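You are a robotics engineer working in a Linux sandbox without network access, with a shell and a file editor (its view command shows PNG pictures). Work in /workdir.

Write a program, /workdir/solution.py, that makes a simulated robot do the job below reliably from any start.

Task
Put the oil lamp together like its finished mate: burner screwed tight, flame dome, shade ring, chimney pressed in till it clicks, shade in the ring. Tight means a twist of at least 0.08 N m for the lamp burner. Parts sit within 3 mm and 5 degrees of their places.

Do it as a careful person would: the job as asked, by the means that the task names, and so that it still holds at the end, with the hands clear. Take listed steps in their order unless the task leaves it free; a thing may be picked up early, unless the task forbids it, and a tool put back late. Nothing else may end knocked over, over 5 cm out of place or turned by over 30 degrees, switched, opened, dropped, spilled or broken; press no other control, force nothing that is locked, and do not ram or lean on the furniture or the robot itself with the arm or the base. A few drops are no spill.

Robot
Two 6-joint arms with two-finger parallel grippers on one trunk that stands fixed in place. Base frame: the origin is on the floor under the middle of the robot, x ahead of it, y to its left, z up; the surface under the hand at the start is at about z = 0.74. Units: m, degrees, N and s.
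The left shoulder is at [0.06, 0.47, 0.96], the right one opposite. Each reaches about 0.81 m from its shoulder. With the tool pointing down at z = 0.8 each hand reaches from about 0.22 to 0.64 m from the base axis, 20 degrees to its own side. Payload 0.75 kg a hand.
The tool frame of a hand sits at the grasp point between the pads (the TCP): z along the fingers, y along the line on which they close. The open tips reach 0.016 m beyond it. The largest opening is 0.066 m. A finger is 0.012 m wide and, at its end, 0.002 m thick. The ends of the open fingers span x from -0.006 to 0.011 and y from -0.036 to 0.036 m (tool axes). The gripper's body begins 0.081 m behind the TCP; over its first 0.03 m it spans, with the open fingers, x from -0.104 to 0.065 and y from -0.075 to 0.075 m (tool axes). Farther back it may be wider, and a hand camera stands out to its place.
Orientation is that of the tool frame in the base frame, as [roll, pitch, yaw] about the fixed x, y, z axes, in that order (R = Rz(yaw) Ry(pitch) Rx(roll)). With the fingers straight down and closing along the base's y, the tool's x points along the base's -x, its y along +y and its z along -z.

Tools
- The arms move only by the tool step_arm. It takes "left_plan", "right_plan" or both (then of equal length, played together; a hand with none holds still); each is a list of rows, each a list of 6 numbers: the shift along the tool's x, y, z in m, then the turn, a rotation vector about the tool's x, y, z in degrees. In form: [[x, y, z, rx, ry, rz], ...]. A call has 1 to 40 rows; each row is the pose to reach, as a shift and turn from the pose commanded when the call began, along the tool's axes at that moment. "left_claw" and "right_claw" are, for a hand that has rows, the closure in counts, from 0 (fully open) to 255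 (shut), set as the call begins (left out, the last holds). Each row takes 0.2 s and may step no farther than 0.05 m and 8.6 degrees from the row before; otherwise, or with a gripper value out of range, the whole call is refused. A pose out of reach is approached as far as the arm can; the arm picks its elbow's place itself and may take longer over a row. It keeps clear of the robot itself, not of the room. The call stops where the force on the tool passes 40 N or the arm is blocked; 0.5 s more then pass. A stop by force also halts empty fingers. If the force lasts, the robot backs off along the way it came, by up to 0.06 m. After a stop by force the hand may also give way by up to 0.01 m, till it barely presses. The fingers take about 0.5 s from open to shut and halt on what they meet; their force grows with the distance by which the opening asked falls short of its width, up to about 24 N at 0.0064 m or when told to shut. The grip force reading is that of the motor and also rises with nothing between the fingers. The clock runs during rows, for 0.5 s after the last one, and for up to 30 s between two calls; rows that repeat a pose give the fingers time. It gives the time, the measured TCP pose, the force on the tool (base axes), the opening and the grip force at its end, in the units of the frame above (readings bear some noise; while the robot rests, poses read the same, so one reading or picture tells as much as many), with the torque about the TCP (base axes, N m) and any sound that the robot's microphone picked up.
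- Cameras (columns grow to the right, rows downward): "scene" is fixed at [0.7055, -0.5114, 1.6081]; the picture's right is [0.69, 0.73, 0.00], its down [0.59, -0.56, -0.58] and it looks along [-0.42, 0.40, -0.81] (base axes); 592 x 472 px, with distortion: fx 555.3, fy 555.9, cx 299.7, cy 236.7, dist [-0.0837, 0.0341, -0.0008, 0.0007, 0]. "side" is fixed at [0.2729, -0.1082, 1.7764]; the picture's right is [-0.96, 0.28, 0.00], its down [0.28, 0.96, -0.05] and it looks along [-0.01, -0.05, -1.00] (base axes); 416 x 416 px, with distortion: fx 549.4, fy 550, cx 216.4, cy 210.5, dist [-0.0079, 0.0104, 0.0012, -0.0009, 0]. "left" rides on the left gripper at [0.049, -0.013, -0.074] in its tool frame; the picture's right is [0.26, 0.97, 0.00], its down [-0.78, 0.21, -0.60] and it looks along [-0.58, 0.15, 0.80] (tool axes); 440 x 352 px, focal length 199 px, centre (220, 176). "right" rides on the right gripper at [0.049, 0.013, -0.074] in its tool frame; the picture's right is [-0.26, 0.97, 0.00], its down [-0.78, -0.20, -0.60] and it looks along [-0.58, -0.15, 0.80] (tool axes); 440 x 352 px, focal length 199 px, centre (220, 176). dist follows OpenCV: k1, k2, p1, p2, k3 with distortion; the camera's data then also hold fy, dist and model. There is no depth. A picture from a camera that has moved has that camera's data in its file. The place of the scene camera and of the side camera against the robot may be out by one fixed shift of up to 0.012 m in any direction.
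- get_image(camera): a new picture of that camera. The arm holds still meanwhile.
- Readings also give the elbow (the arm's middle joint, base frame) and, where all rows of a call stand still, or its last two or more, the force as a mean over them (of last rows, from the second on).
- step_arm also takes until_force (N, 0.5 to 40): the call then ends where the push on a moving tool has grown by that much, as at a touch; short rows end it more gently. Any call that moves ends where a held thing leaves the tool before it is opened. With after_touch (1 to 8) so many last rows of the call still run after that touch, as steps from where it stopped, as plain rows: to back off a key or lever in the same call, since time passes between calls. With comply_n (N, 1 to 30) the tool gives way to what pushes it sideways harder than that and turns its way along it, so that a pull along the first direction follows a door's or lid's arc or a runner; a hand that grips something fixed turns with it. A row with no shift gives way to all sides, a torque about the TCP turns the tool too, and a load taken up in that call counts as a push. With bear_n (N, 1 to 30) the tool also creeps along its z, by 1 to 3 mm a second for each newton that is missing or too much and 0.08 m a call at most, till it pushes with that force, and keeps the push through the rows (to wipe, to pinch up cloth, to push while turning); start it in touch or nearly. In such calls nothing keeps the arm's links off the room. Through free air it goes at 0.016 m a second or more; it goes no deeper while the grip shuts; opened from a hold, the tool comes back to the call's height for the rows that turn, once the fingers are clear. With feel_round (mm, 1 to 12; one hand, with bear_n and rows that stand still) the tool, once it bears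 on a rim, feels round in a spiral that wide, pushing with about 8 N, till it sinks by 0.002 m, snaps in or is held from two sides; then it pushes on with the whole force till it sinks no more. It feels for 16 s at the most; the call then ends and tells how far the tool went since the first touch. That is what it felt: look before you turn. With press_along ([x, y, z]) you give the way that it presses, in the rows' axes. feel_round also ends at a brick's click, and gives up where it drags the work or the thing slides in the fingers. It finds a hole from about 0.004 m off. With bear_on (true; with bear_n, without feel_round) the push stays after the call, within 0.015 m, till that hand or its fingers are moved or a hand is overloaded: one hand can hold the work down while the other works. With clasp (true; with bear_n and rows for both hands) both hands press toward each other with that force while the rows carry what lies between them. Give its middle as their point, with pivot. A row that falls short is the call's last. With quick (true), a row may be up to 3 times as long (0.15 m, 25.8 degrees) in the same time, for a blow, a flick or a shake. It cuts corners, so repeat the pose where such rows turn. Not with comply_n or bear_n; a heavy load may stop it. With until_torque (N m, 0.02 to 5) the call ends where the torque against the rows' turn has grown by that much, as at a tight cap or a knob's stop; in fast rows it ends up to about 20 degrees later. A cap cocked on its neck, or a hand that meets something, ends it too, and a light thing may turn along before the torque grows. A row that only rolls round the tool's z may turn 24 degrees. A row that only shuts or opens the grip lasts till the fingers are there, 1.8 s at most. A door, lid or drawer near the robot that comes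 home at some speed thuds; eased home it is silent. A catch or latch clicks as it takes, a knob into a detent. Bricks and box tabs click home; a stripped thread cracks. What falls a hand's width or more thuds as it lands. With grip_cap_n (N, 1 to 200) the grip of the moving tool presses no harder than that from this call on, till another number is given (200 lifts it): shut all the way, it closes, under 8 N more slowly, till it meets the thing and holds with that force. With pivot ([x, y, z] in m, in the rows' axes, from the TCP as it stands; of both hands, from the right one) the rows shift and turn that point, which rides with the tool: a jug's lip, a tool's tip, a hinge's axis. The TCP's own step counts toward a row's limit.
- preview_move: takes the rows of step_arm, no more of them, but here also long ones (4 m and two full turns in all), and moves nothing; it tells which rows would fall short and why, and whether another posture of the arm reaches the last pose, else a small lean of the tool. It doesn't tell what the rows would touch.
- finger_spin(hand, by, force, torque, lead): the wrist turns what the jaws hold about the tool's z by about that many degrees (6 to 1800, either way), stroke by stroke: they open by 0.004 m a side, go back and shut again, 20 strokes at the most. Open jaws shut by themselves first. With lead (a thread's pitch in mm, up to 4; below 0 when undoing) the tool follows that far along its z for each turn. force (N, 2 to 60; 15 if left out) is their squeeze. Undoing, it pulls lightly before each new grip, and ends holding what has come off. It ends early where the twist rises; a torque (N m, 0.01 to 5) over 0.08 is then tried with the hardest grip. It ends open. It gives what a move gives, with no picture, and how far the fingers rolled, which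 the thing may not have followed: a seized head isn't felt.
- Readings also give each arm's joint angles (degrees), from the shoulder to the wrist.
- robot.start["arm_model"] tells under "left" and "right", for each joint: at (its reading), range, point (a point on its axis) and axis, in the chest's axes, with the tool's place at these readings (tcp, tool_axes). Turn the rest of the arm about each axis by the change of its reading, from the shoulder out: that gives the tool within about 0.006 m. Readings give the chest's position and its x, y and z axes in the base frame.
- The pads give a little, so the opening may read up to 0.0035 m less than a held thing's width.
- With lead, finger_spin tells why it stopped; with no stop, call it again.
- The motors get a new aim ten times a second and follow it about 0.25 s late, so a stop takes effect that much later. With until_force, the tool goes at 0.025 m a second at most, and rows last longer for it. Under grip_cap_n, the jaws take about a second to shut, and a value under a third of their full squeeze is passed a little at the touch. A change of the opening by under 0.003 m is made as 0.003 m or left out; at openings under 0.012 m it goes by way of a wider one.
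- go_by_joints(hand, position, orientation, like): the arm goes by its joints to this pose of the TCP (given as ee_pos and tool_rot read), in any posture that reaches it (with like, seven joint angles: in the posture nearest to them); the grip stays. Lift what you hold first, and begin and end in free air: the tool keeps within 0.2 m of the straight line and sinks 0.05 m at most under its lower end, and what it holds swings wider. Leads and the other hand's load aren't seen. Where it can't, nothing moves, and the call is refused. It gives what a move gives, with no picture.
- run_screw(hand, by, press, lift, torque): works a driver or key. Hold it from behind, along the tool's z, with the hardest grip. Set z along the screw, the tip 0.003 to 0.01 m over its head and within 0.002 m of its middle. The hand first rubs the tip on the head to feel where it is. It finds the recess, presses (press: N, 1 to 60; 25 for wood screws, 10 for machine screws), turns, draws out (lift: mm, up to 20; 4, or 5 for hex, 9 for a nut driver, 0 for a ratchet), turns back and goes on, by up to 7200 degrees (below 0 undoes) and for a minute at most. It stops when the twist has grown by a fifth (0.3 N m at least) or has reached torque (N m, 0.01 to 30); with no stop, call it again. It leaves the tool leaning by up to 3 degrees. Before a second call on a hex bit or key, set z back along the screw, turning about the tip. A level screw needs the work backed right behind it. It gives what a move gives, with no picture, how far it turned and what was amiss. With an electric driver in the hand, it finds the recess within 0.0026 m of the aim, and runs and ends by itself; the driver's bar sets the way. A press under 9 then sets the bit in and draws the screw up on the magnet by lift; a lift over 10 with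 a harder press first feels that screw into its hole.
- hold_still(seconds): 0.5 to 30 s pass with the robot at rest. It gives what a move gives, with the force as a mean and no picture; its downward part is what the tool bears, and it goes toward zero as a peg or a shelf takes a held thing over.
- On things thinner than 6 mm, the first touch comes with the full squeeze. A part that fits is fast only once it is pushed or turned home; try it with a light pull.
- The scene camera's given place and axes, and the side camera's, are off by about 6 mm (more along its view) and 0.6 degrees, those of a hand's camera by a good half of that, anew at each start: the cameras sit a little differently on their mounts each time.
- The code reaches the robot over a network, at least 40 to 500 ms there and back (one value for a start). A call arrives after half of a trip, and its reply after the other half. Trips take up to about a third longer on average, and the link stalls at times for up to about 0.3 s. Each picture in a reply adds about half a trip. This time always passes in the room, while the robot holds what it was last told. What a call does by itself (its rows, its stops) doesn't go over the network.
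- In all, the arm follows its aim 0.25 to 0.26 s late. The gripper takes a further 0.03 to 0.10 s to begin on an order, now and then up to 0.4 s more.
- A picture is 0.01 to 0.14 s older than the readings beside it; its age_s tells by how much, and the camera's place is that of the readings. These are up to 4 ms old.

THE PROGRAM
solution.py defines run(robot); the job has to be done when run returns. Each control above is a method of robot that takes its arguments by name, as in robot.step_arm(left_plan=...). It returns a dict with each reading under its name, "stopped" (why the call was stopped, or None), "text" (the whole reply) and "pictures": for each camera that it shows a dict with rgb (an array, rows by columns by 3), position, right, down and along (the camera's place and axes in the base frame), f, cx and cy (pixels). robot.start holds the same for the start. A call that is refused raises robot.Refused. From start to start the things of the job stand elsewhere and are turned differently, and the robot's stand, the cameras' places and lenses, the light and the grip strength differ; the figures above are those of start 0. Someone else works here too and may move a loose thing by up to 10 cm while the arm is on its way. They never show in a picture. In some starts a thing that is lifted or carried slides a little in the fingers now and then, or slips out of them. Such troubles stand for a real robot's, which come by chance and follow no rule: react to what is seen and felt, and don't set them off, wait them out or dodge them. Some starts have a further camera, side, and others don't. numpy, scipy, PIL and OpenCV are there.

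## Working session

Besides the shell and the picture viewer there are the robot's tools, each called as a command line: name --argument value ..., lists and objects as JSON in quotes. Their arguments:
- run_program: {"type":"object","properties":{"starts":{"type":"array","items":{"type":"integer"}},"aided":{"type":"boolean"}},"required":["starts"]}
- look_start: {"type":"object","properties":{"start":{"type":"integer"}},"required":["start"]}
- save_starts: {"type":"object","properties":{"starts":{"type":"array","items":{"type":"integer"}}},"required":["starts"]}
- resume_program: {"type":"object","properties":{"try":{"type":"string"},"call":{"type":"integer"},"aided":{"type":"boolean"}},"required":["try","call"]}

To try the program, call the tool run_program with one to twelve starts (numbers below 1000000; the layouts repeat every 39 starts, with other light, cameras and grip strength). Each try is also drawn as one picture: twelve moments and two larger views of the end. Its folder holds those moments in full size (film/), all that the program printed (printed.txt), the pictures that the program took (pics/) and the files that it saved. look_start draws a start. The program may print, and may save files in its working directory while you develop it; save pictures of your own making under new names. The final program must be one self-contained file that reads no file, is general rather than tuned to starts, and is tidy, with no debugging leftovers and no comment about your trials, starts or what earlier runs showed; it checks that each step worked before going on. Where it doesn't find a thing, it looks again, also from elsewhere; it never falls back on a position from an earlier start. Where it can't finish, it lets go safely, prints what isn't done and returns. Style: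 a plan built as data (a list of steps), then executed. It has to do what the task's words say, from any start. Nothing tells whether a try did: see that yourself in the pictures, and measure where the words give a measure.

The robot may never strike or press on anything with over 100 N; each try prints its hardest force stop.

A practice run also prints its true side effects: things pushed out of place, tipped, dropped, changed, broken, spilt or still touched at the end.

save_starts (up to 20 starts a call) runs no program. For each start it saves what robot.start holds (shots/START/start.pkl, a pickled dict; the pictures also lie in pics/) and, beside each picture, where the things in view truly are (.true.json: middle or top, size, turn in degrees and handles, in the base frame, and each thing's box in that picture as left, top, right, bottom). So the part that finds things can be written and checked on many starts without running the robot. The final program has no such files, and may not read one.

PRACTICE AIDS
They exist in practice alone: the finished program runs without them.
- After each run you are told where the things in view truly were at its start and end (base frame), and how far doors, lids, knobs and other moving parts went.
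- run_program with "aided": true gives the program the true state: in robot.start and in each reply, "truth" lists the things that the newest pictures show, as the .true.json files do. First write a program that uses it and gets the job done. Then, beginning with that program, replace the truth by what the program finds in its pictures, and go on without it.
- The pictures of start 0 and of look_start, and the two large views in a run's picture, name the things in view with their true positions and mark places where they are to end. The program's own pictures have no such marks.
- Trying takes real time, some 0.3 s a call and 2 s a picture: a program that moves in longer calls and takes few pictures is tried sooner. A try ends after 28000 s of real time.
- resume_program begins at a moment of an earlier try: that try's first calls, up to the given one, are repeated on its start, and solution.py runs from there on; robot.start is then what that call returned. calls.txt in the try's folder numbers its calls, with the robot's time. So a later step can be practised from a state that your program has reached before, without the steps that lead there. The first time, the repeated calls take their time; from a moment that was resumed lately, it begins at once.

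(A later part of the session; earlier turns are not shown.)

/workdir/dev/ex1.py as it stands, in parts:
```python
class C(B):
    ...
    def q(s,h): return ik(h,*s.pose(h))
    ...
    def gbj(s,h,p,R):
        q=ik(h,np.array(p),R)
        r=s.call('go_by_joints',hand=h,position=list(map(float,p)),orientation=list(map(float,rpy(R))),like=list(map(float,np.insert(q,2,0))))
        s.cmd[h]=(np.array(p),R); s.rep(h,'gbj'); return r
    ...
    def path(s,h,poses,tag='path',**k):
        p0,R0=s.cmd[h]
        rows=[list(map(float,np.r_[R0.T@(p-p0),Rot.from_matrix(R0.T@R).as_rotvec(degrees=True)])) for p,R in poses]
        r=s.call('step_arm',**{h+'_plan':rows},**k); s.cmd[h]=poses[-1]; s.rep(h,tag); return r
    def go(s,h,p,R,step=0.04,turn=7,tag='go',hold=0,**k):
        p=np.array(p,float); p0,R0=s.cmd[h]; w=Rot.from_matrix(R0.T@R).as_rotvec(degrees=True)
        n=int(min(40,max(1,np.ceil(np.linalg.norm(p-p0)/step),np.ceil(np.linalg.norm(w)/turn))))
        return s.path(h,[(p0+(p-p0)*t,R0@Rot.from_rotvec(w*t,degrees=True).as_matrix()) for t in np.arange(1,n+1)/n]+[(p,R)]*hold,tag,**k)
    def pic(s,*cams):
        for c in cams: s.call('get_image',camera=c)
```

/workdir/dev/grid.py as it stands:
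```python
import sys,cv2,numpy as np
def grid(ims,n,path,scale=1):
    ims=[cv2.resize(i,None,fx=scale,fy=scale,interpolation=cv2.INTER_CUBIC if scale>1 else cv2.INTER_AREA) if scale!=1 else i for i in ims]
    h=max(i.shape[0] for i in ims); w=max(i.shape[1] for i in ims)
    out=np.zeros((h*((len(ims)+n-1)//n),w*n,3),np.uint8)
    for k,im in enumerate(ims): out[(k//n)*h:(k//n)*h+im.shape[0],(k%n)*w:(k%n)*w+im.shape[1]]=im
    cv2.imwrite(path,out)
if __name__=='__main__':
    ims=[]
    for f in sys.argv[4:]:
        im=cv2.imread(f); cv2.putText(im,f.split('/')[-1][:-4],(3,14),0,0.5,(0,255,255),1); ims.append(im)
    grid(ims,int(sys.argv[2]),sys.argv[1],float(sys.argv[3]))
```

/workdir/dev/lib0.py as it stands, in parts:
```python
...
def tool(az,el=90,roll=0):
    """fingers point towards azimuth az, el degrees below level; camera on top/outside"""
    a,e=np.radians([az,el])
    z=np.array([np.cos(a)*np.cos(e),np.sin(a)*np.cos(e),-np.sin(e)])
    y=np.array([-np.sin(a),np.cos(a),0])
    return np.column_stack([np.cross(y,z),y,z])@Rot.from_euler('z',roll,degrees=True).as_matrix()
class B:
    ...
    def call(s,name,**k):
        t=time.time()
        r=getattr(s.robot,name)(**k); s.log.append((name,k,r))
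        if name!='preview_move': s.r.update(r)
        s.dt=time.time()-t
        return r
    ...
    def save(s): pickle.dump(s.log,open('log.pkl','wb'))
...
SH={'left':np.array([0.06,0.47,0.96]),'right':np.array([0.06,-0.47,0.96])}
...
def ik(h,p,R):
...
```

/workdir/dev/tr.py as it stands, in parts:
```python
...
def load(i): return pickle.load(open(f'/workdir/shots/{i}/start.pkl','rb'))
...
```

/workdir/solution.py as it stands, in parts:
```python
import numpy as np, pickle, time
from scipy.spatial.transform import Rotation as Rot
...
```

View /workdir/out/g.png

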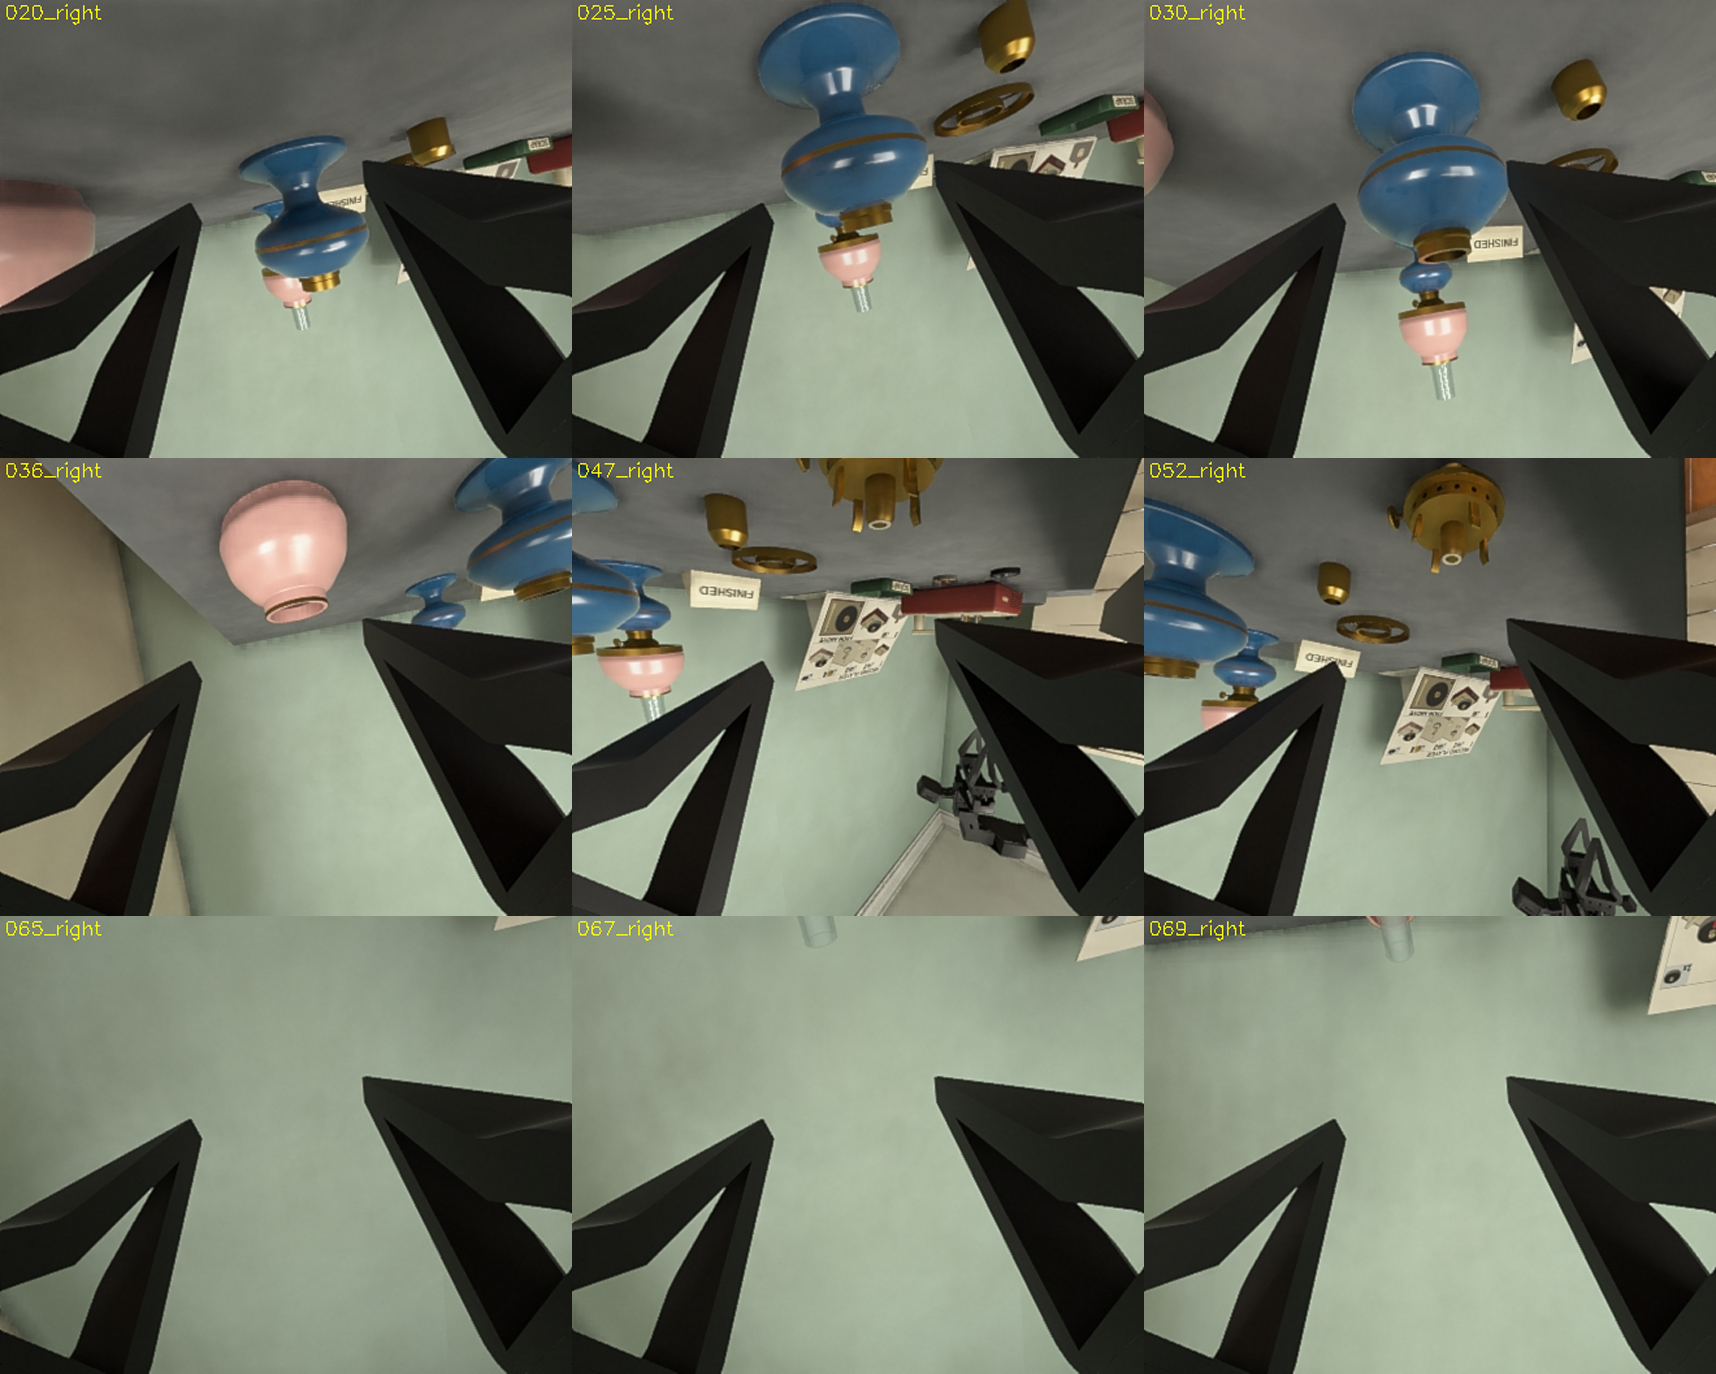

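```bash
cd /workdir; cat > dev/ex2.py <<'E'
CAM={'right':np.array([0.049,0.013,-0.074]),'left':np.array([0.049,-0.013,-0.074])}
def box(x,y,z,n=5): return np.array(np.meshgrid(np.linspace(*x,n),np.linspace(*y,n),np.linspace(*z,n))).reshape(3,-1).T
HP=np.vstack([box((-0.104,0.065),(-0.075,0.075),(-0.12,-0.081),9),box((-0.04,0.04),(-0.04,0.04),(-0.26,-0.12))]+[box((-0.008-0.015*t,0.011+0.012*t),(s*0.033,s*(0.036+0.04*t)),(0.016-0.097*t,)*2,3) for t in np.linspace(0,1,10) for s in(-1,1)])
def clear(T,p,R):
    P=HP@R.T+p; d=P[:,2].min()-0.74
    d=min(d,np.maximum(P[:,0]-0.18,P[:,2]-0.85).min())
    for t in T:
        c=np.array(t['centre']); r=max(t['size'][:2])/2 if t['tilt']<45 else t['size'][2]/2
        d=min(d,np.maximum(np.hypot(*(P[:,:2]-c[:2]).T)-r,P[:,2]-t['foot_top_z'][1]).min())
    return d
def view(b,T,c,dist,look,up=0.14,minc=0.012):
    """camera dist from c, looking down by look degrees"""
    best=None
    for h in SH:
        a0=np.degrees(np.arctan2(*(c[:2]-SH[h][:2])[::-1]))
        for da in range(-50,51,10):
          for extra in (0,10,20,-10):
            el=look+33+extra; R=tool(a0+da,el)
            v=np.array([np.cos(np.radians(a0+da-(9 if h=='right' else -9)))*np.cos(np.radians(look)),np.sin(np.radians(a0+da-(9 if h=='right' else -9)))*np.cos(np.radians(look)),-np.sin(np.radians(look))])
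            p=c-v*dist-R@CAM[h]; qs=[ik(h,p+[0,0,u],R) for u in np.linspace(0,up,5)]
            if any(q is None or abs(q[4])<12 or q[2]<25 or q[2]>150 or q[1]>68 for q in qs) or np.ptp([q[3] for q in qs])>60: continue
            cl=min(clear(T,p+[0,0,u],R) for u in np.linspace(0,up,5))
            if cl<minc: continue
            sc=min(cl,0.03)*1000-abs(extra)*0.5-abs(da)*0.05
            if best is None or sc>best[0]: best=(sc,h,p,R)
    if best is None: print('no view',c,dist,look); return
    _,h,p,R=best
    try: b.gbj(h,p+[0,0,up],R)
    except Exception as e: print('refused',e); return
    b.go(h,p,R,step=0.03); b.pic(h); b.go(h,p+[0,0,up],R)
    b.gbj(h,SH[h]+[0.25,-0.05*np.sign(SH[h][1]),0.1],tool(0,80))
E
cat dev/lib0.py dev/ex1.py dev/ex2.py > solution.py; cat >> solution.py <<'E'
def run(robot):
    b=C(robot)
    try:
        for h in SH: b.gbj(h,SH[h]+[0.25,-0.05*np.sign(SH[h][1]),0.1],tool(0,80))
        r=b.call('get_image',camera='scene'); b.pic('side')
        T={t['name']:t for t in robot.start['truth']+r['truth']}
        for n,dz,vs in [('lamp burner',0,[(0.11,8),(0.11,15),(0.1,30),(0.09,55)]),('flame dome',0,[(0.11,12),(0.09,50)]),('shade ring',0,[(0.16,15),(0.12,35),(0.11,60)]),('lamp chimney',0,[(0.14,25),(0.12,60)]),
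                        ('lamp shade',0,[(0.17,10),(0.15,50)]),('finished oil lamp',-0.01,[(0.15,-5),(0.15,5)]),('finished oil lamp',0.07,[(0.17,5),(0.13,50)])]:
            for d,l in vs:
                print(n,d,l); view(b,T.values(),np.array(T[n]['centre'])+[0,0,dz],d,l)
        b.gbj('left',[0.40,0.1,1.08],tool(-50,35))
        for az in (0,45,90,135):
            b.gbj('right',[0.50,-0.07,1.0],tool(az,90)) if 0 else b.gbj('right',[0.47,-0.1,1.0],tool(az,90))
            b.pic('left')
    finally: b.save()
E
```

```text
(no output)
```

run_program --starts '[2,27]' --aided true

```text
start 2: the program ran to its end; ended at 34 s after 23 calls; force stops 0; side effects: none; picture: runs/006_start2/film.png
truly, at the start (base frame, m): china lamp font middle [0.298, -0.117, 0.788], turned 28.0 degrees; flame dome middle [0.206, -0.004, 0.753], turned 55.0 degrees; shade ring middle [0.379, 0.117, 0.744], turned 180.0 degrees; lamp shade middle [0.508, -0.273, 0.774], turned 86.0 degrees; lamp burner middle [0.492, -0.135, 0.76], turned -76.0 degrees; lamp chimney middle [0.506, 0.012, 0.76], turned -127.0 degrees; finished oil lamp middle [0.648, -0.02, 0.851], turned -120.0 degrees; new idler wheel middle [0.258, 0.35, 0.745], turned -90.0 degrees; cracked idler wheel middle [0.348, 0.345, 0.745], turned -90.0 degrees; green scrap tray middle [0.463, 0.325, 0.751], turned -90.0 degrees
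truly, at the end (base frame, m): china lamp font middle [0.298, -0.117, 0.788], turned 28.0 degrees; flame dome middle [0.206, -0.004, 0.753], turned 55.0 degrees; shade ring middle [0.379, 0.117, 0.744], turned 180.0 degrees; lamp shade middle [0.508, -0.273, 0.774], turned 86.0 degrees; lamp burner middle [0.492, -0.135, 0.76], turned -76.0 degrees; lamp chimney middle [0.506, 0.012, 0.76], turned -127.0 degrees; finished oil lamp middle [0.648, -0.02, 0.851], turned -120.0 degrees; tent card middle [0.628, 0.1, 0.765], turned -90.0 degrees; green scrap tray middle [0.463, 0.325, 0.751], turned -90.0 degrees; cracked idler wheel middle [0.348, 0.345, 0.745], turned -90.0 degrees; new idler wheel middle [0.258, 0.35, 0.745], turned -90.0 degrees
dome 0.09 50
no view [ 0.206 -0.004  0.753] 0.09 50
shade ring 0.16 15
no view [0.379 0.117 0.744] 0.16 15
shade ring 0.12 35
no view [0.379 0.117 0.744] 0.12 35
shade ring 0.11 60
no view [0.379 0.117 0.744] 0.11 60
lamp chimney 0.14 25
no view [0.506 0.012 0.76 ] 0.14 25
lamp chimney 0.12 60
no view [0.506 0.012 0.76 ] 0.12 60
lamp shade 0.17 10
gbj right [ 0.4617 -0.3369  0.9289] dp [-1.9  0.5 -2.1] dq [ 0.05  0.22 -0.13 -0.77  0.41  0.53] F [1.3, 0.2, 3.8] [0.06, 0.13, 0.24] None 8.1
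go right [ 0.4617 -0.3369  0.7889] dp [-5.3  1.3 -1.8] dq [ 0.15 -0.02  0.39 -0.93  0.14  0.62] F [-3.4, -0.3, 4.4] [0.16, 0.01, 0.22] None 9.8
go right [ 0.4617 -0.3369  0.9289] dp [ -6.3  -0.1 -13.8] dq [ 0.05  1.22  0.97 -0.17 -0.09  0.33] F [-0.4, 0.4, -6.9] [-0.05, -0.13, -0.19] None 11.8
gbj right [ 0.31 -0.42  1.06] dp [-2.  -0.3 -9.3] dq [-0.07  0.89  0.94  0.18  0.01  0.04] F [2.1, -0.5, -6.3] [0.12, -0.22, 0.06] None 14.3
lamp shade 0.15 50
no view [ 0.508 -0.273  0.774] 0.15 50
finished oil lamp 0.15 -5
no view [ 0.648 -0.02   0.841] 0.15 -5
finished oil lamp 0.15 5
no view [ 0.648 -0.02   0.841] 0.15 5
finished oil lamp 0.17 5
gbj right [ 0.5772 -0.0572  1.0689] dp [ -3.   -0.1 -13.5] dq [0.14 0.37 0.87 0.12 0.64 0.16] F [-12.5, -9.6, -3.1] [-0.07, 0.22, 0.0] None 16.8
go right [ 0.5772 -0.0572  0.9289] dp [-2.1  0.3 -5.1] dq [ 0.14  0.28 -0.    0.33  0.67 -0.31] F [2.0, 1.2, 4.1] [-0.06, 0.18, -0.03] None 18.5
go right [ 0.5772 -0.0572  1.0689] dp [ -0.8  -0.7 -36.5] dq [ 0.04  1.67  2.47  0.02 -0.96 -0.04] F [1.3, 1.4, -5.7] [0.02, -0.16, 0.0] None 20.5
gbj right [ 0.31 -0.42  1.06] dp [ 2.1  1.5 -3.3] dq [ 0.33  0.89 -0.06 -0.12 -0.19  0.04] F [6.9, 2.2, 2.8] [0.15, -0.21, -0.01] None 22.6
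finished oil lamp 0.13 50
no view [ 0.648 -0.02   0.921] 0.13 50
gbj left [0.4  0.1  1.08] dp [ -2.3   2.3 -10.6] dq [ 0.02  0.21  0.85 -0.5   0.57  0.39] F [-5.9, 5.2, -1.0] [0.18, 0.1, -0.03] None 24.7
gbj right [ 0.47 -0.1   1.  ] dp [-0.6 -1.6 -8.1] dq [-0.06 -0.34  2.21 -0.1  -0.87 -0.26] F [-15.8, -14.4, -6.0] [0.06, -0.25, 0.03] None 27.4
gbj right [ 0.47 -0.1   1.  ] dp [-0.7 -1.2 -8.2] dq [-0.06  0.96 -0.29  0.    0.73  0.34] F [-14.5, -12.4, -5.4] [0.11, -0.22, -0.03] None 29.4
gbj right [ 0.47 -0.1   1.  ] dp [  0.   -0.6 -12.4] dq [-0.06  1.16  0.31  0.    0.13  0.24] F [-11.5, -10.8, -5.2] [0.08, -0.21, -0.01] None 31.3
gbj right [ 0.47 -0.1   1.  ] dp [  0.2   0.1 -11.5] dq [-0.06  1.26 -0.09  0.    0.23  0.24] F [7.8, 7.4, 3.9] [-0.22, 0.12, 0.01] None 33.2

start 27: the program ran to its end; ended at 30 s after 23 calls; force stops 0; side effects: none; picture: runs/006_start27/film.png
truly, at the start (base frame, m): china lamp font middle [0.407, -0.128, 0.788], turned -176.0 degrees; flame dome middle [0.596, -0.079, 0.753], turned 13.0 degrees; shade ring middle [0.519, 0.125, 0.744], turned 150.0 degrees; lamp shade middle [0.393, -0.254, 0.774], turned -159.0 degrees; lamp burner middle [0.548, 0.001, 0.76], turned -134.0 degrees; lamp chimney middle [0.4, -0.023, 0.76], turned 22.0 degrees; new idler wheel middle [0.358, 0.35, 0.745], turned -90.0 degrees; cracked idler wheel middle [0.448, 0.345, 0.745], turned -90.0 degrees; green scrap tray middle [0.563, 0.325, 0.751], turned -90.0 degrees; finished oil lamp middle [0.748, -0.02, 0.851], turned -120.0 degrees
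truly, at the end (base frame, m): china lamp font middle [0.407, -0.128, 0.788], turned -176.0 degrees; flame dome middle [0.596, -0.079, 0.753], turned 13.0 degrees; shade ring middle [0.519, 0.125, 0.744], turned 150.0 degrees; lamp shade middle [0.393, -0.254, 0.774], turned -159.0 degrees; lamp burner middle [0.548, 0.001, 0.76], turned -134.0 degrees; lamp chimney middle [0.4, -0.023, 0.76], turned 22.0 degrees; finished oil lamp middle [0.748, -0.02, 0.851], turned -120.0 degrees; tent card middle [0.728, 0.1, 0.765], turned -90.0 degrees; cracked idler wheel middle [0.448, 0.345, 0.745], turned -90.0 degrees; new idler wheel middle [0.358, 0.35, 0.745], turned -90.0 degrees; green scrap tray middle [0.563, 0.325, 0.751], turned -90.0 degrees
12. ] dq [-0.    0.25  1.1  -1.03  0.13  0.52] F [-10.8, -5.8, 2.9] [-0.07, 0.15, 0.26] None 6.3
go right [ 0.5854 -0.0935  0.7736] dp [ -4.8  -3.1 -10.3] dq [-0.1   0.49  0.49 -1.04 -0.03  0.84] F [-8.8, -5.8, 5.5] [0.03, 0.05, 0.21] None 7.9
go right [ 0.5854 -0.0935  0.9136] dp [ -3.4  -2.9 -30.4] dq [-0.    2.45  0.5  -0.23 -0.17  0.32] F [1.2, 0.1, -6.0] [0.04, -0.13, -0.25] None 9.6
gbj right [ 0.31 -0.42  1.06] dp [ 2.   2.1 -3.6] dq [ 0.23  0.79  0.04  0.18 -0.29 -0.16] F [6.7, 2.4, 2.3] [0.18, -0.29, 0.0] None 11.7
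flame dome 0.09 50
no view [ 0.596 -0.079  0.753] 0.09 50
shade ring 0.16 15
no view [0.519 0.125 0.744] 0.16 15
shade ring 0.12 35
no view [0.519 0.125 0.744] 0.12 35
shade ring 0.11 60
no view [0.519 0.125 0.744] 0.11 60
lamp chimney 0.14 25
no view [ 0.4   -0.023  0.76 ] 0.14 25
lamp chimney 0.12 60
no view [ 0.4   -0.023  0.76 ] 0.12 60
lamp shade 0.17 10
gbj right [ 0.3704 -0.3296  0.9289] dp [-1.1  0.5 -1.6] dq [ 0.2   0.2  -0.1  -0.55  0.15  0.44] F [1.4, 0.0, 3.7] [0.06, 0.17, 0.23] None 14.9
go right [ 0.3704 -0.3296  0.7889] dp [-4.7  0.6 -0.7] dq [ 0.1  -0.07  0.36 -0.68  0.09  0.64] F [-2.5, -0.1, 4.1] [0.24, 0.07, 0.22] None 16.5
go right [ 0.3704 -0.3296  0.9289] dp [-4.2  0.2 -9.1] dq [ 0.1   1.1   0.7  -0.05 -0.35  0.24] F [-0.5, -0.1, -6.1] [-0.08, -0.12, -0.21] None 18.1
gbj right [ 0.31 -0.42  1.06] dp [-1.1 -1.1 -9.2] dq [-0.37  0.79  1.04  0.28 -0.29 -0.26] F [1.0, 0.1, -5.0] [0.15, -0.3, 0.02] None 20.7
lamp shade 0.15 50
no view [ 0.393 -0.254  0.774] 0.15 50
finished oil lamp 0.15 -5
no view [ 0.748 -0.02   0.841] 0.15 -5
finished oil lamp 0.15 5
no view [ 0.748 -0.02   0.841] 0.15 5
finished oil lamp 0.17 5
no view [ 0.748 -0.02   0.921] 0.17 5
finished oil lamp 0.13 50
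no view [ 0.748 -0.02   0.921] 0.13 50
gbj left [0.4  0.1  1.08] dp [-2.3  3.4 -9.9] dq [-0.08  0.11  0.85 -0.5   0.67  0.49] F [-6.4, 6.4, -1.2] [0.21, 0.16, -0.02] None 22.8
gbj right [ 0.47 -0.1   1.  ] dp [-0.3 -1.8 -8.4] dq [-0.06 -0.74  3.01 -0.1  -1.47 -0.26] F [-12.7, -12.4, -4.6] [0.01, -0.12, -0.01] None 25.4
gbj right [ 0.47 -0.1   1.  ] dp [-0.1 -0.7 -8. ] dq [-0.06  0.96 -0.19  0.    0.43  0.44] F [-14.2, -12.6, -4.6] [0.28, -0.16, -0.01] None 27.0
gbj right [ 0.47 -0.1   1.  ] dp [ 0.  -0.3 -8.2] dq [-0.06  1.66 -1.59  0.    1.23  0.44] F [-13.4, -11.8, -4.9] [0.13, -0.33, -0.05] None 28.6
gbj right [ 0.47 -0.1   1.  ] dp [  0.2  -0.4 -18.9] dq [-0.06  1.36  1.21  0.   -0.47  0.34] F [15.4, 13.7, 3.3] [-0.27, 0.16, -0.05] None 30.2
```

```bash
cd /workdir; python3 - <<'E'
s=open('/workdir/solution.py').read()
s=s.replace("import numpy as np, pickle, time","import numpy as np, pickle, time, builtins\n_LOG=open('log.txt','w')\ndef print(*a): builtins.print(*a,file=_LOG,flush=True)")
s=s.replace("if best is None: print('no view',c,dist,look); return","if best is None: return view(b,T,c,dist+0.01,look,up,minc) if dist<0.22 else print('no view')\n    print('view at',dist)")
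s=s.replace("minc=0.012","minc=0.010").replace("up=0.14","up=0.10")
s=s[:s.index("        b.gbj('left',[0.40,0.1,1.08]")]+"    finally: b.save()\n"
open('/workdir/solution.py','w').write(s)
E
python3 dev/grid.py out/g.png 4 1 $(ls runs/006_start2/pics/*left.png | tail -4)
```

```text
(no output)
```

run_program --starts '[7]' --aided true

```text
start 7: the program ran to its end; ended at 130 s after 84 calls; force stops 0; side effects: none; picture: runs/007_start7/film.png
truly, at the start (base frame, m): china lamp font middle [0.557, -0.243, 0.788], turned 40.0 degrees; flame dome middle [0.429, -0.244, 0.753], turned 129.0 degrees; shade ring middle [0.402, -0.031, 0.744], turned -81.0 degrees; lamp shade middle [0.308, -0.25, 0.774], turned -48.0 degrees; lamp burner middle [0.522, -0.068, 0.76], turned -19.0 degrees; lamp chimney middle [0.243, 0.015, 0.76], turned -11.0 degrees; finished oil lamp middle [0.648, 0.03, 0.851], turned -120.0 degrees; tent card middle [0.628, 0.15, 0.765], turned -90.0 degrees; green scrap tray middle [0.463, 0.375, 0.751], turned -90.0 degrees; cracked idler wheel middle [0.348, 0.395, 0.745], turned -90.0 degrees; new idler wheel middle [0.258, 0.4, 0.745], turned -90.0 degrees
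truly, at the end (base frame, m): china lamp font middle [0.557, -0.243, 0.788], turned 40.0 degrees; flame dome middle [0.429, -0.244, 0.753], turned 129.0 degrees; shade ring middle [0.402, -0.031, 0.744], turned -81.0 degrees; lamp shade middle [0.308, -0.25, 0.774], turned -48.0 degrees; lamp burner middle [0.522, -0.068, 0.76], turned -19.0 degrees; lamp chimney middle [0.243, 0.015, 0.76], turned -11.0 degrees; cracked idler wheel middle [0.348, 0.395, 0.745], turned -90.0 degrees; new idler wheel middle [0.258, 0.4, 0.745], turned -90.0 degrees; portable record player middle [0.378, 0.59, 0.796], turned -90.0 degrees; green scrap tray middle [0.463, 0.375, 0.751], turned -90.0 degrees
```

View /workdir/out/g.png

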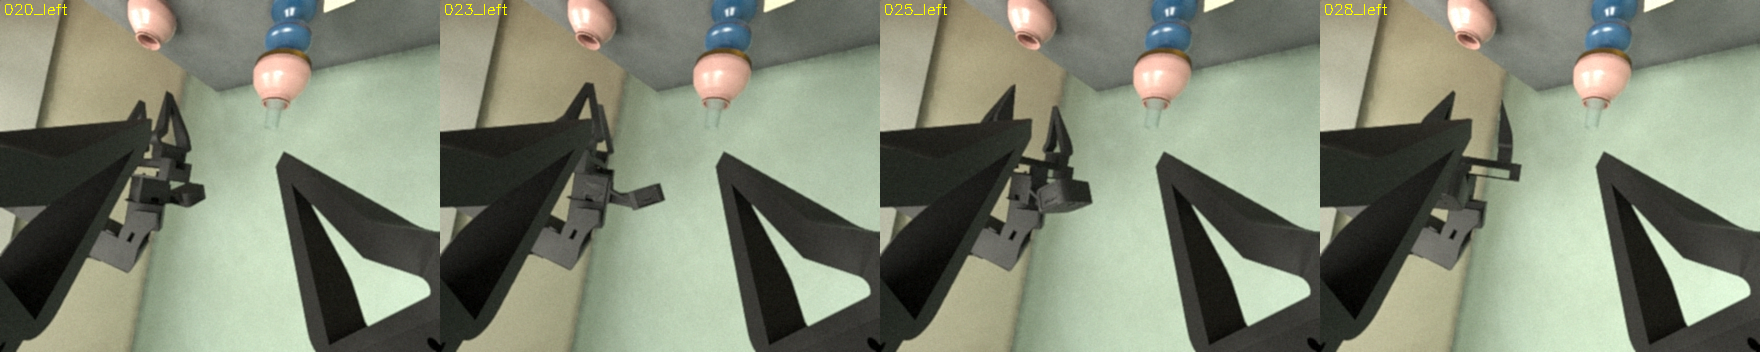

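```bash
cd /workdir; grep -v '^g' runs/007_start7/log.txt | paste - - | head -20; python3 - <<'E'
import pickle,cv2,numpy as np,sys
sys.path.insert(0,'dev'); from grid import grid
L=pickle.load(open('runs/007_start7/log.pkl','rb'))
ims=[]
for i,(n,k,r) in enumerate(L):
    if n=='get_image' and k['camera'] in('left','right'):
        im=r['pictures'][k['camera']]['rgb'][::-1,::-1,::-1].copy()
        im=(255*(im/255.)**0.75).astype(np.uint8)[70:330,100:340]
        im=cv2.resize(im,None,fx=1.8,fy=1.8,interpolation=cv2.INTER_CUBIC); cv2.putText(im,str(i)+k['camera'],(3,14),0,0.5,(0,255,255),1); ims.append(im)
grid(ims,4,'out/g.png')
E
```

```text
lamp burner 0.11 8	view at 0.15000000000000002
lamp burner 0.11 15	view at 0.14
lamp burner 0.1 30	view at 0.13
lamp burner 0.09 55	view at 0.13999999999999999
flame dome 0.11 12	view at 0.12
flame dome 0.09 50	view at 0.09999999999999999
shade ring 0.16 15	view at 0.16
shade ring 0.12 35	view at 0.13
shade ring 0.11 60	view at 0.12
lamp chimney 0.14 25	view at 0.17000000000000004
lamp chimney 0.12 60	view at 0.15000000000000002
lamp shade 0.17 10	view at 0.17
lamp shade 0.15 50	view at 0.16
finished oil lamp 0.15 -5	view at 0.17
finished oil lamp 0.15 5	view at 0.17
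finished oil lamp 0.17 5	view at 0.17
finished oil lamp 0.13 50	no view
```

View /workdir/out/g.png

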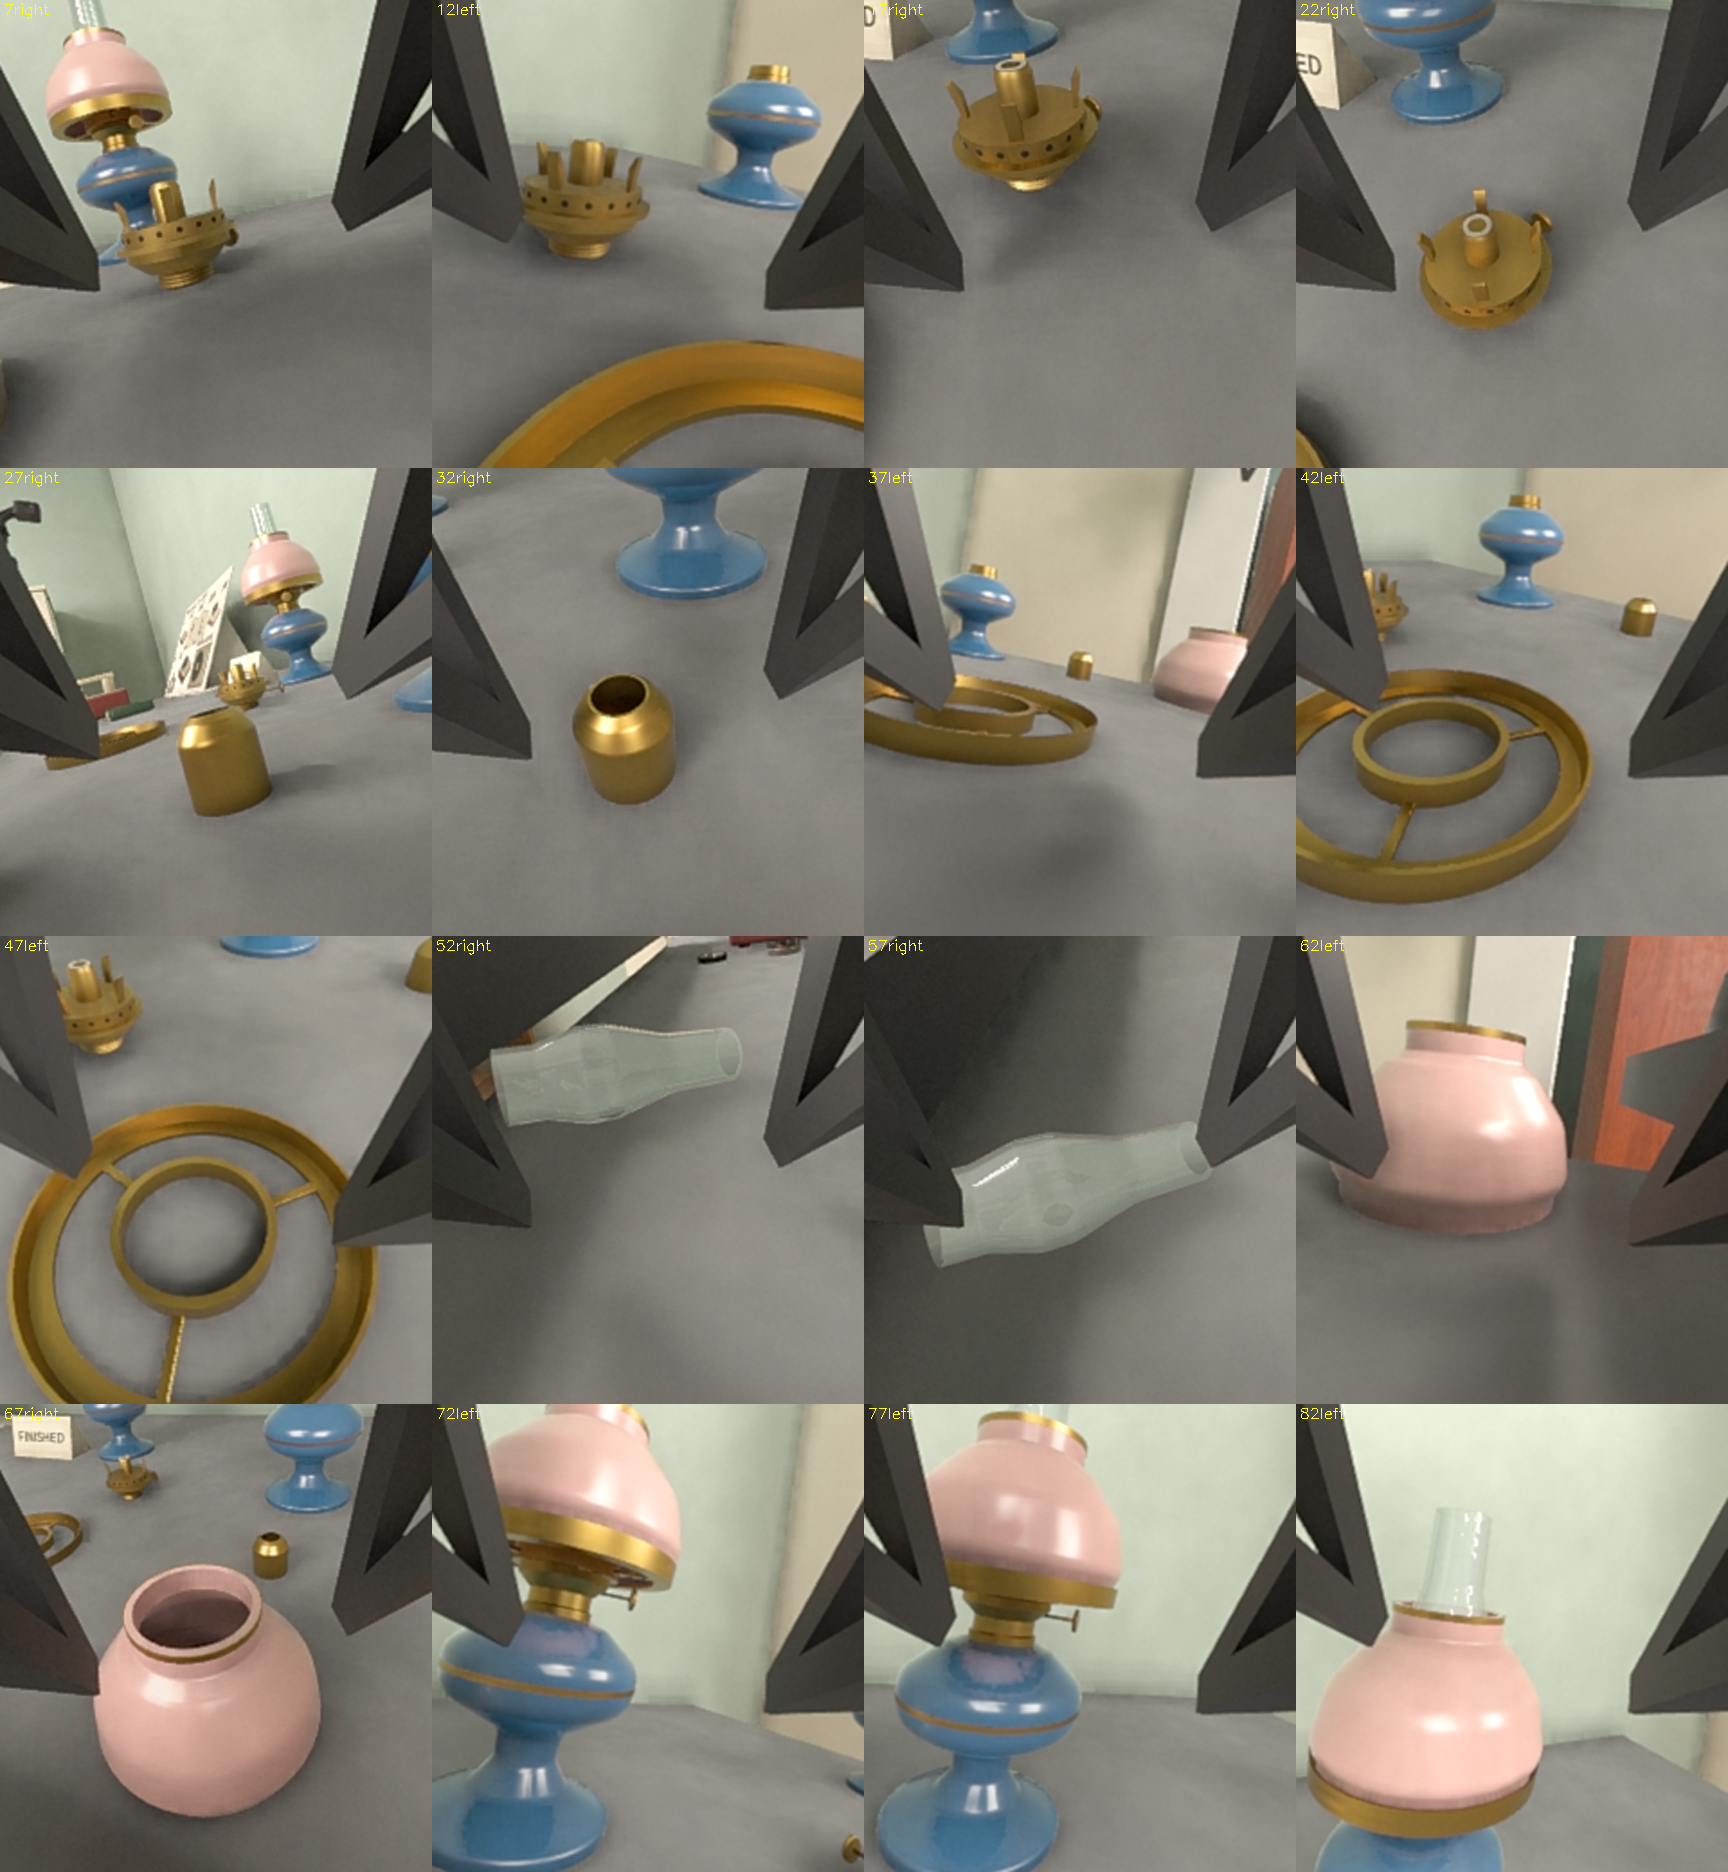

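```bash
cd /workdir; cat > dev/v0.py <<'E'
import numpy as np, cv2
from scipy.spatial.transform import Rotation as Rot
def unit(v): v=np.asarray(v,float); return v/np.linalg.norm(v)
def rv(w): return Rot.from_rotvec(w).as_matrix()
def frame(a):
    a=unit(a); x=unit(np.cross([0,1,0],a)) if abs(a[1])<0.9 else unit(np.cross(a,[0,0,1])); return np.column_stack([x,np.cross(a,x),a])
class View:
    def __init__(s,pic):
        s.rgb=pic['rgb']; s.pos=np.array(pic['position'],float)
        U,_,V=np.linalg.svd(np.array([pic['right'],pic['down'],pic['along']],float).T); s.R=U@V
        s.f=np.array([pic['f'],pic.get('fy',pic['f'])]); s.c=np.array([pic['cx'],pic['cy']])-0.5; s.dist=np.array(pic.get('dist',np.zeros(5)),float)
        s.img=s.rgb.astype(np.float32); s.h,s.w=s.rgb.shape[:2]; s.free=np.ones((s.h,s.w),np.float32)
    def lens(s,X):
        z=np.maximum(X[...,2],1e-3); x,y=X[...,0]/z,X[...,1]/z
        if s.dist.any():
            k1,k2,p1,p2,k3=s.dist; r=np.minimum(x*x+y*y,1.0); g=1+r*(k1+r*(k2+r*k3))
            x,y=x*g+2*p1*x*y+p2*(r+2*x*x),y*g+p1*(r+2*y*y)+2*p2*x*y
        return np.stack([x,y],-1)*s.f+s.c
    def project(s,P): return s.lens((P-s.pos)@s.R)
def sample(img,uv):
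    uv=uv.astype(np.float32); return cv2.remap(img,uv[...,0],uv[...,1],cv2.INTER_LINEAR,borderMode=cv2.BORDER_CONSTANT)
class Lathe:
    def __init__(s,prof,crease=50):
        s.P=np.array(prof,float)/1000; A,B=s.P,np.roll(s.P,-1,0); d=B-A; s.len=np.hypot(*d.T); s.N=np.c_[d[:,1],-d[:,0]]/s.len[:,None]
        s.top=s.P[:,1].max(); s.rad=s.P[:,0].max(); s.crease=np.cos(np.radians(crease))
        s.res=0.0001; g=np.zeros((int(s.top/s.res)+5,int(s.rad/s.res)+5),np.uint8)
        cv2.fillPoly(g,[np.round(s.P/s.res+[0,2]).astype(np.int32)],1); g[:,0]=g[:,1]; s.solid=cv2.erode(g,np.ones((3,3),np.uint8))
    def inside(s,X):
        i=np.clip(X[...,2]/s.res+2.5,0,s.solid.shape[0]-1).astype(int); j=np.minimum(np.hypot(X[...,0],X[...,1])/s.res+.5,s.solid.shape[1]-1).astype(int)
        return s.solid[i,j]>0
    def hides(s,X,eye):
        d=unit_rows(eye-X); t=np.linspace(0.03,1,70)**2*np.hypot(s.top,2*s.rad)
        return s.inside(X[:,None]+d[:,None]*t[:,None]).any(1)
    def edges(s,eye,step):
        """points, tangents, outward, is silhouette, (i,j,t)"""
        rho,az,h=np.hypot(eye[0],eye[1]),np.arctan2(eye[1],eye[0]),eye[2]; out=[]; n=len(s.P)
        for i in range(n):
            (r,z),nb,na=s.P[i],s.N[i],s.N[i-1]; j=(i+1)%n
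            if r>0:
                m=max(8,int(2*np.pi*r/step)); ph=(np.arange(m)+.5*(i%2))*2*np.pi/m
                fa,fb=[k[0]*(rho*np.cos(ph)-r)+k[1]*(h-z) for k in (na,nb)]
                convex=na[0]*nb[1]-na[1]*nb[0]>0
                sil=(fa*fb<0)&convex; cr=(fa>0)&(fb>0)&(na@nb<s.crease); k=sil|cr; c,sn=np.cos(ph[k]+az),np.sin(ph[k]+az); nm=na+nb; o=np.ones(len(c))
                out.append(np.c_[r*c,r*sn,z*o,-sn,c,0*o,nm[0]*c,nm[0]*sn,nm[1]*o,sil[k],i*o,i*o,0*o])
            if abs(nb[0])>1e-6 and max(r,s.P[j,0])>0:
                co=(nb[0]*r-nb[1]*(h-z))/(nb[0]*max(rho,1e-6))
                if abs(co)<1 and nb[0]>0:
                    m=max(1,int(round(s.len[i]/step))); t=(np.arange(m)+.5)/m; Q=s.P[i]+(s.P[j]-s.P[i])*t[:,None]; o=np.ones(m); d=(s.P[j]-s.P[i])/s.len[i]
                    for sg in(-1,1):
                        c,sn=np.cos(az+sg*np.arccos(co)),np.sin(az+sg*np.arccos(co))
                        out.append(np.c_[Q[:,0]*c,Q[:,0]*sn,Q[:,1],d[0]*c*o,d[0]*sn*o,d[1]*o,nb[0]*c*o,nb[0]*sn*o,nb[1]*o,o,i*o,j*o,t])
        E=np.vstack(out); E=E[~s.hides(E[:,:3]+E[:,6:9]*0.0001,eye)]
        return E
def unit_rows(v): return v/np.maximum(np.linalg.norm(v,axis=-1,keepdims=True),1e-12)
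def outline(v,sh,p,R,px=3):
    eye=R.T@(v.pos-p); E=sh.edges(eye,px*np.linalg.norm(eye-[0,0,sh.top/2])/v.f[0])
    X=E[:,:3]@R.T+p; uv=v.project(X); t=unit_rows(v.project(X+E[:,3:6]@R.T*1e-4)-uv); n=np.c_[t[:,1],-t[:,0]]
    n*=np.sign(((v.project(X+E[:,6:9]@R.T*1e-4)-uv)*n).sum(1))[:,None]
    return E,X,uv,n
def search(v,uv,n,reach,img=None,pol=None):
    t=np.arange(-reach-1,reach+1.01,0.5); S=uv[:,None]+n[:,None]*t[:,None]; tg=np.c_[-n[:,1],n[:,0]][:,None]
    C=sum(sample(v.img if img is None else img,S+tg*k) for k in(-1,0,1))/3
    G=C[:,:-2]-C[:,2:]
    if img is None:
        m=G.mean(-1,keepdims=True); g=np.sqrt((m[...,0])**2+4*((G-m)**2).sum(-1))
    else: g=np.maximum(G,0)
    t=t[1:-1]; w=np.exp(-0.5*(t/(reach*0.9))**2); pk=np.zeros_like(g); pk[:,1:-1]=g[:,1:-1]*((g[:,1:-1]>=g[:,:-2])&(g[:,1:-1]>g[:,2:]))
    k=np.clip((pk*w).argmax(1),1,len(t)-2); i=np.arange(len(k)); a,b,c=g[i,k-1],g[i,k],g[i,k+1]
    d=t[k]+0.5*np.clip(0.5*(a-c)/np.minimum(a-2*b+c,-1e-6),-1,1)
    ok=sample(v.free,S).min(1)>0.99
    return d,pk[i,k]*ok,ok
def show(v,items,box=None,z=4,g=0.7):
    pts=[outline(v,sh,p,R,1.5) for sh,p,R in items]
    if box is None:
        U=np.vstack([q[2] for q in pts]); box=np.r_[U.min(0)-8,U.max(0)+8]
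    x0,y0,x1,y1=box; M=np.array([[-z,0,x1*z],[0,-z,y1*z]],float)
    im=cv2.warpAffine((255*(v.rgb[...,::-1]/255.)**g).astype(np.uint8),M,(int((x1-x0)*z),int((y1-y0)*z)),flags=cv2.INTER_CUBIC)
    for E,X,uv,n in pts:
        for u,e in zip(uv@M[:,:2].T+M[:,2],E): cv2.circle(im,(int(u[0]*8),int(u[1]*8)),6,(0,0,255) if e[9] else (0,255,0),-1,cv2.LINE_AA,3)
    return im
PROF=dict(
font=[(0,0),(38,0),(38,3),(26,8.5),(14.5,15),(11.5,24),(13,33),(24,40),(36,48),(41,58),(38,69),(27,80),(14.5,86),(14.5,96),(11,96),(11,88),(0,88)],
burner=[(0,0),(10,0),(10,6),(13,6),(21,14),(24,14.5),(24,16),(21.5,16),(21.5,24),(5.5,24),(5.5,39),(4.5,40),(0,40)],
dome=[(11.3,0),(12.5,0),(12.5,18),(11,22.5),(7.5,27),(6.5,27),(10,22),(11.3,18)],
rim=[(41,0),(49.5,0),(50.5,9),(49.5,9),(48,2),(41,2)],
hub=[(22.5,0),(25.5,0),(25.5,7),(22.5,7)],
chimney=[(0,0),(17,0),(17,15),(21.5,33),(21.5,43),(17.5,58),(13.5,75),(12.5,108),(0,108)],
shade=[(44,0),(46,0),(46,8),(49,12),(48.5,25),(44.5,40),(35,53),(24.5,60),(24.5,69),(21,69),(21,59),(33,50),(45,25)])
E
cat > dev/cal0.py <<'E'
import sys,pickle; sys.path.insert(0,'/workdir/dev')
from v0 import *
from grid import grid
NAMES={'china lamp font':['font'],'lamp burner':['burner'],'flame dome':['dome'],'shade ring':['rim','hub'],'lamp shade':['shade'],'lamp chimney':['chimney']}
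def loadrun(d):
    L=pickle.load(open(f'/workdir/runs/{d}/log.pkl','rb')); T={}; st={}; pics=[]
    for i,(n,k,r) in enumerate(L):
        for t in r.get('truth',[]): T[t['name']]=t
        st.update(r)
        for c,p in r.get('pictures',{}).items(): pics.append((i,c,p,dict(st)))
    return T,pics
def items(T):
    o=[]
    for n,t in T.items():
        c=np.array(t['centre'])
        if n=='finished oil lamp': o.append(('font',np.r_[c[:2],0.74],np.eye(3),n))
        if n in NAMES and n!='lamp chimney':
            o+=[(k,np.r_[c[:2],0.74],np.eye(3),n) for k in NAMES[n]]
    return o
if __name__=='__main__':
    S={k:Lathe(p) for k,p in PROF.items()}
    T,pics=loadrun('007_start7'); ims=[]
    for i,c,p,st in pics:
        if i in(12,22,42,67): ims.append(show(View(p),[(S[k],p_,R) for k,p_,R,_ in items(T)],(0,0,440,352),1.8))
    grid(ims,2,'/workdir/out/g.png')
E
python3 dev/cal0.py
```

```text
(no output)
```

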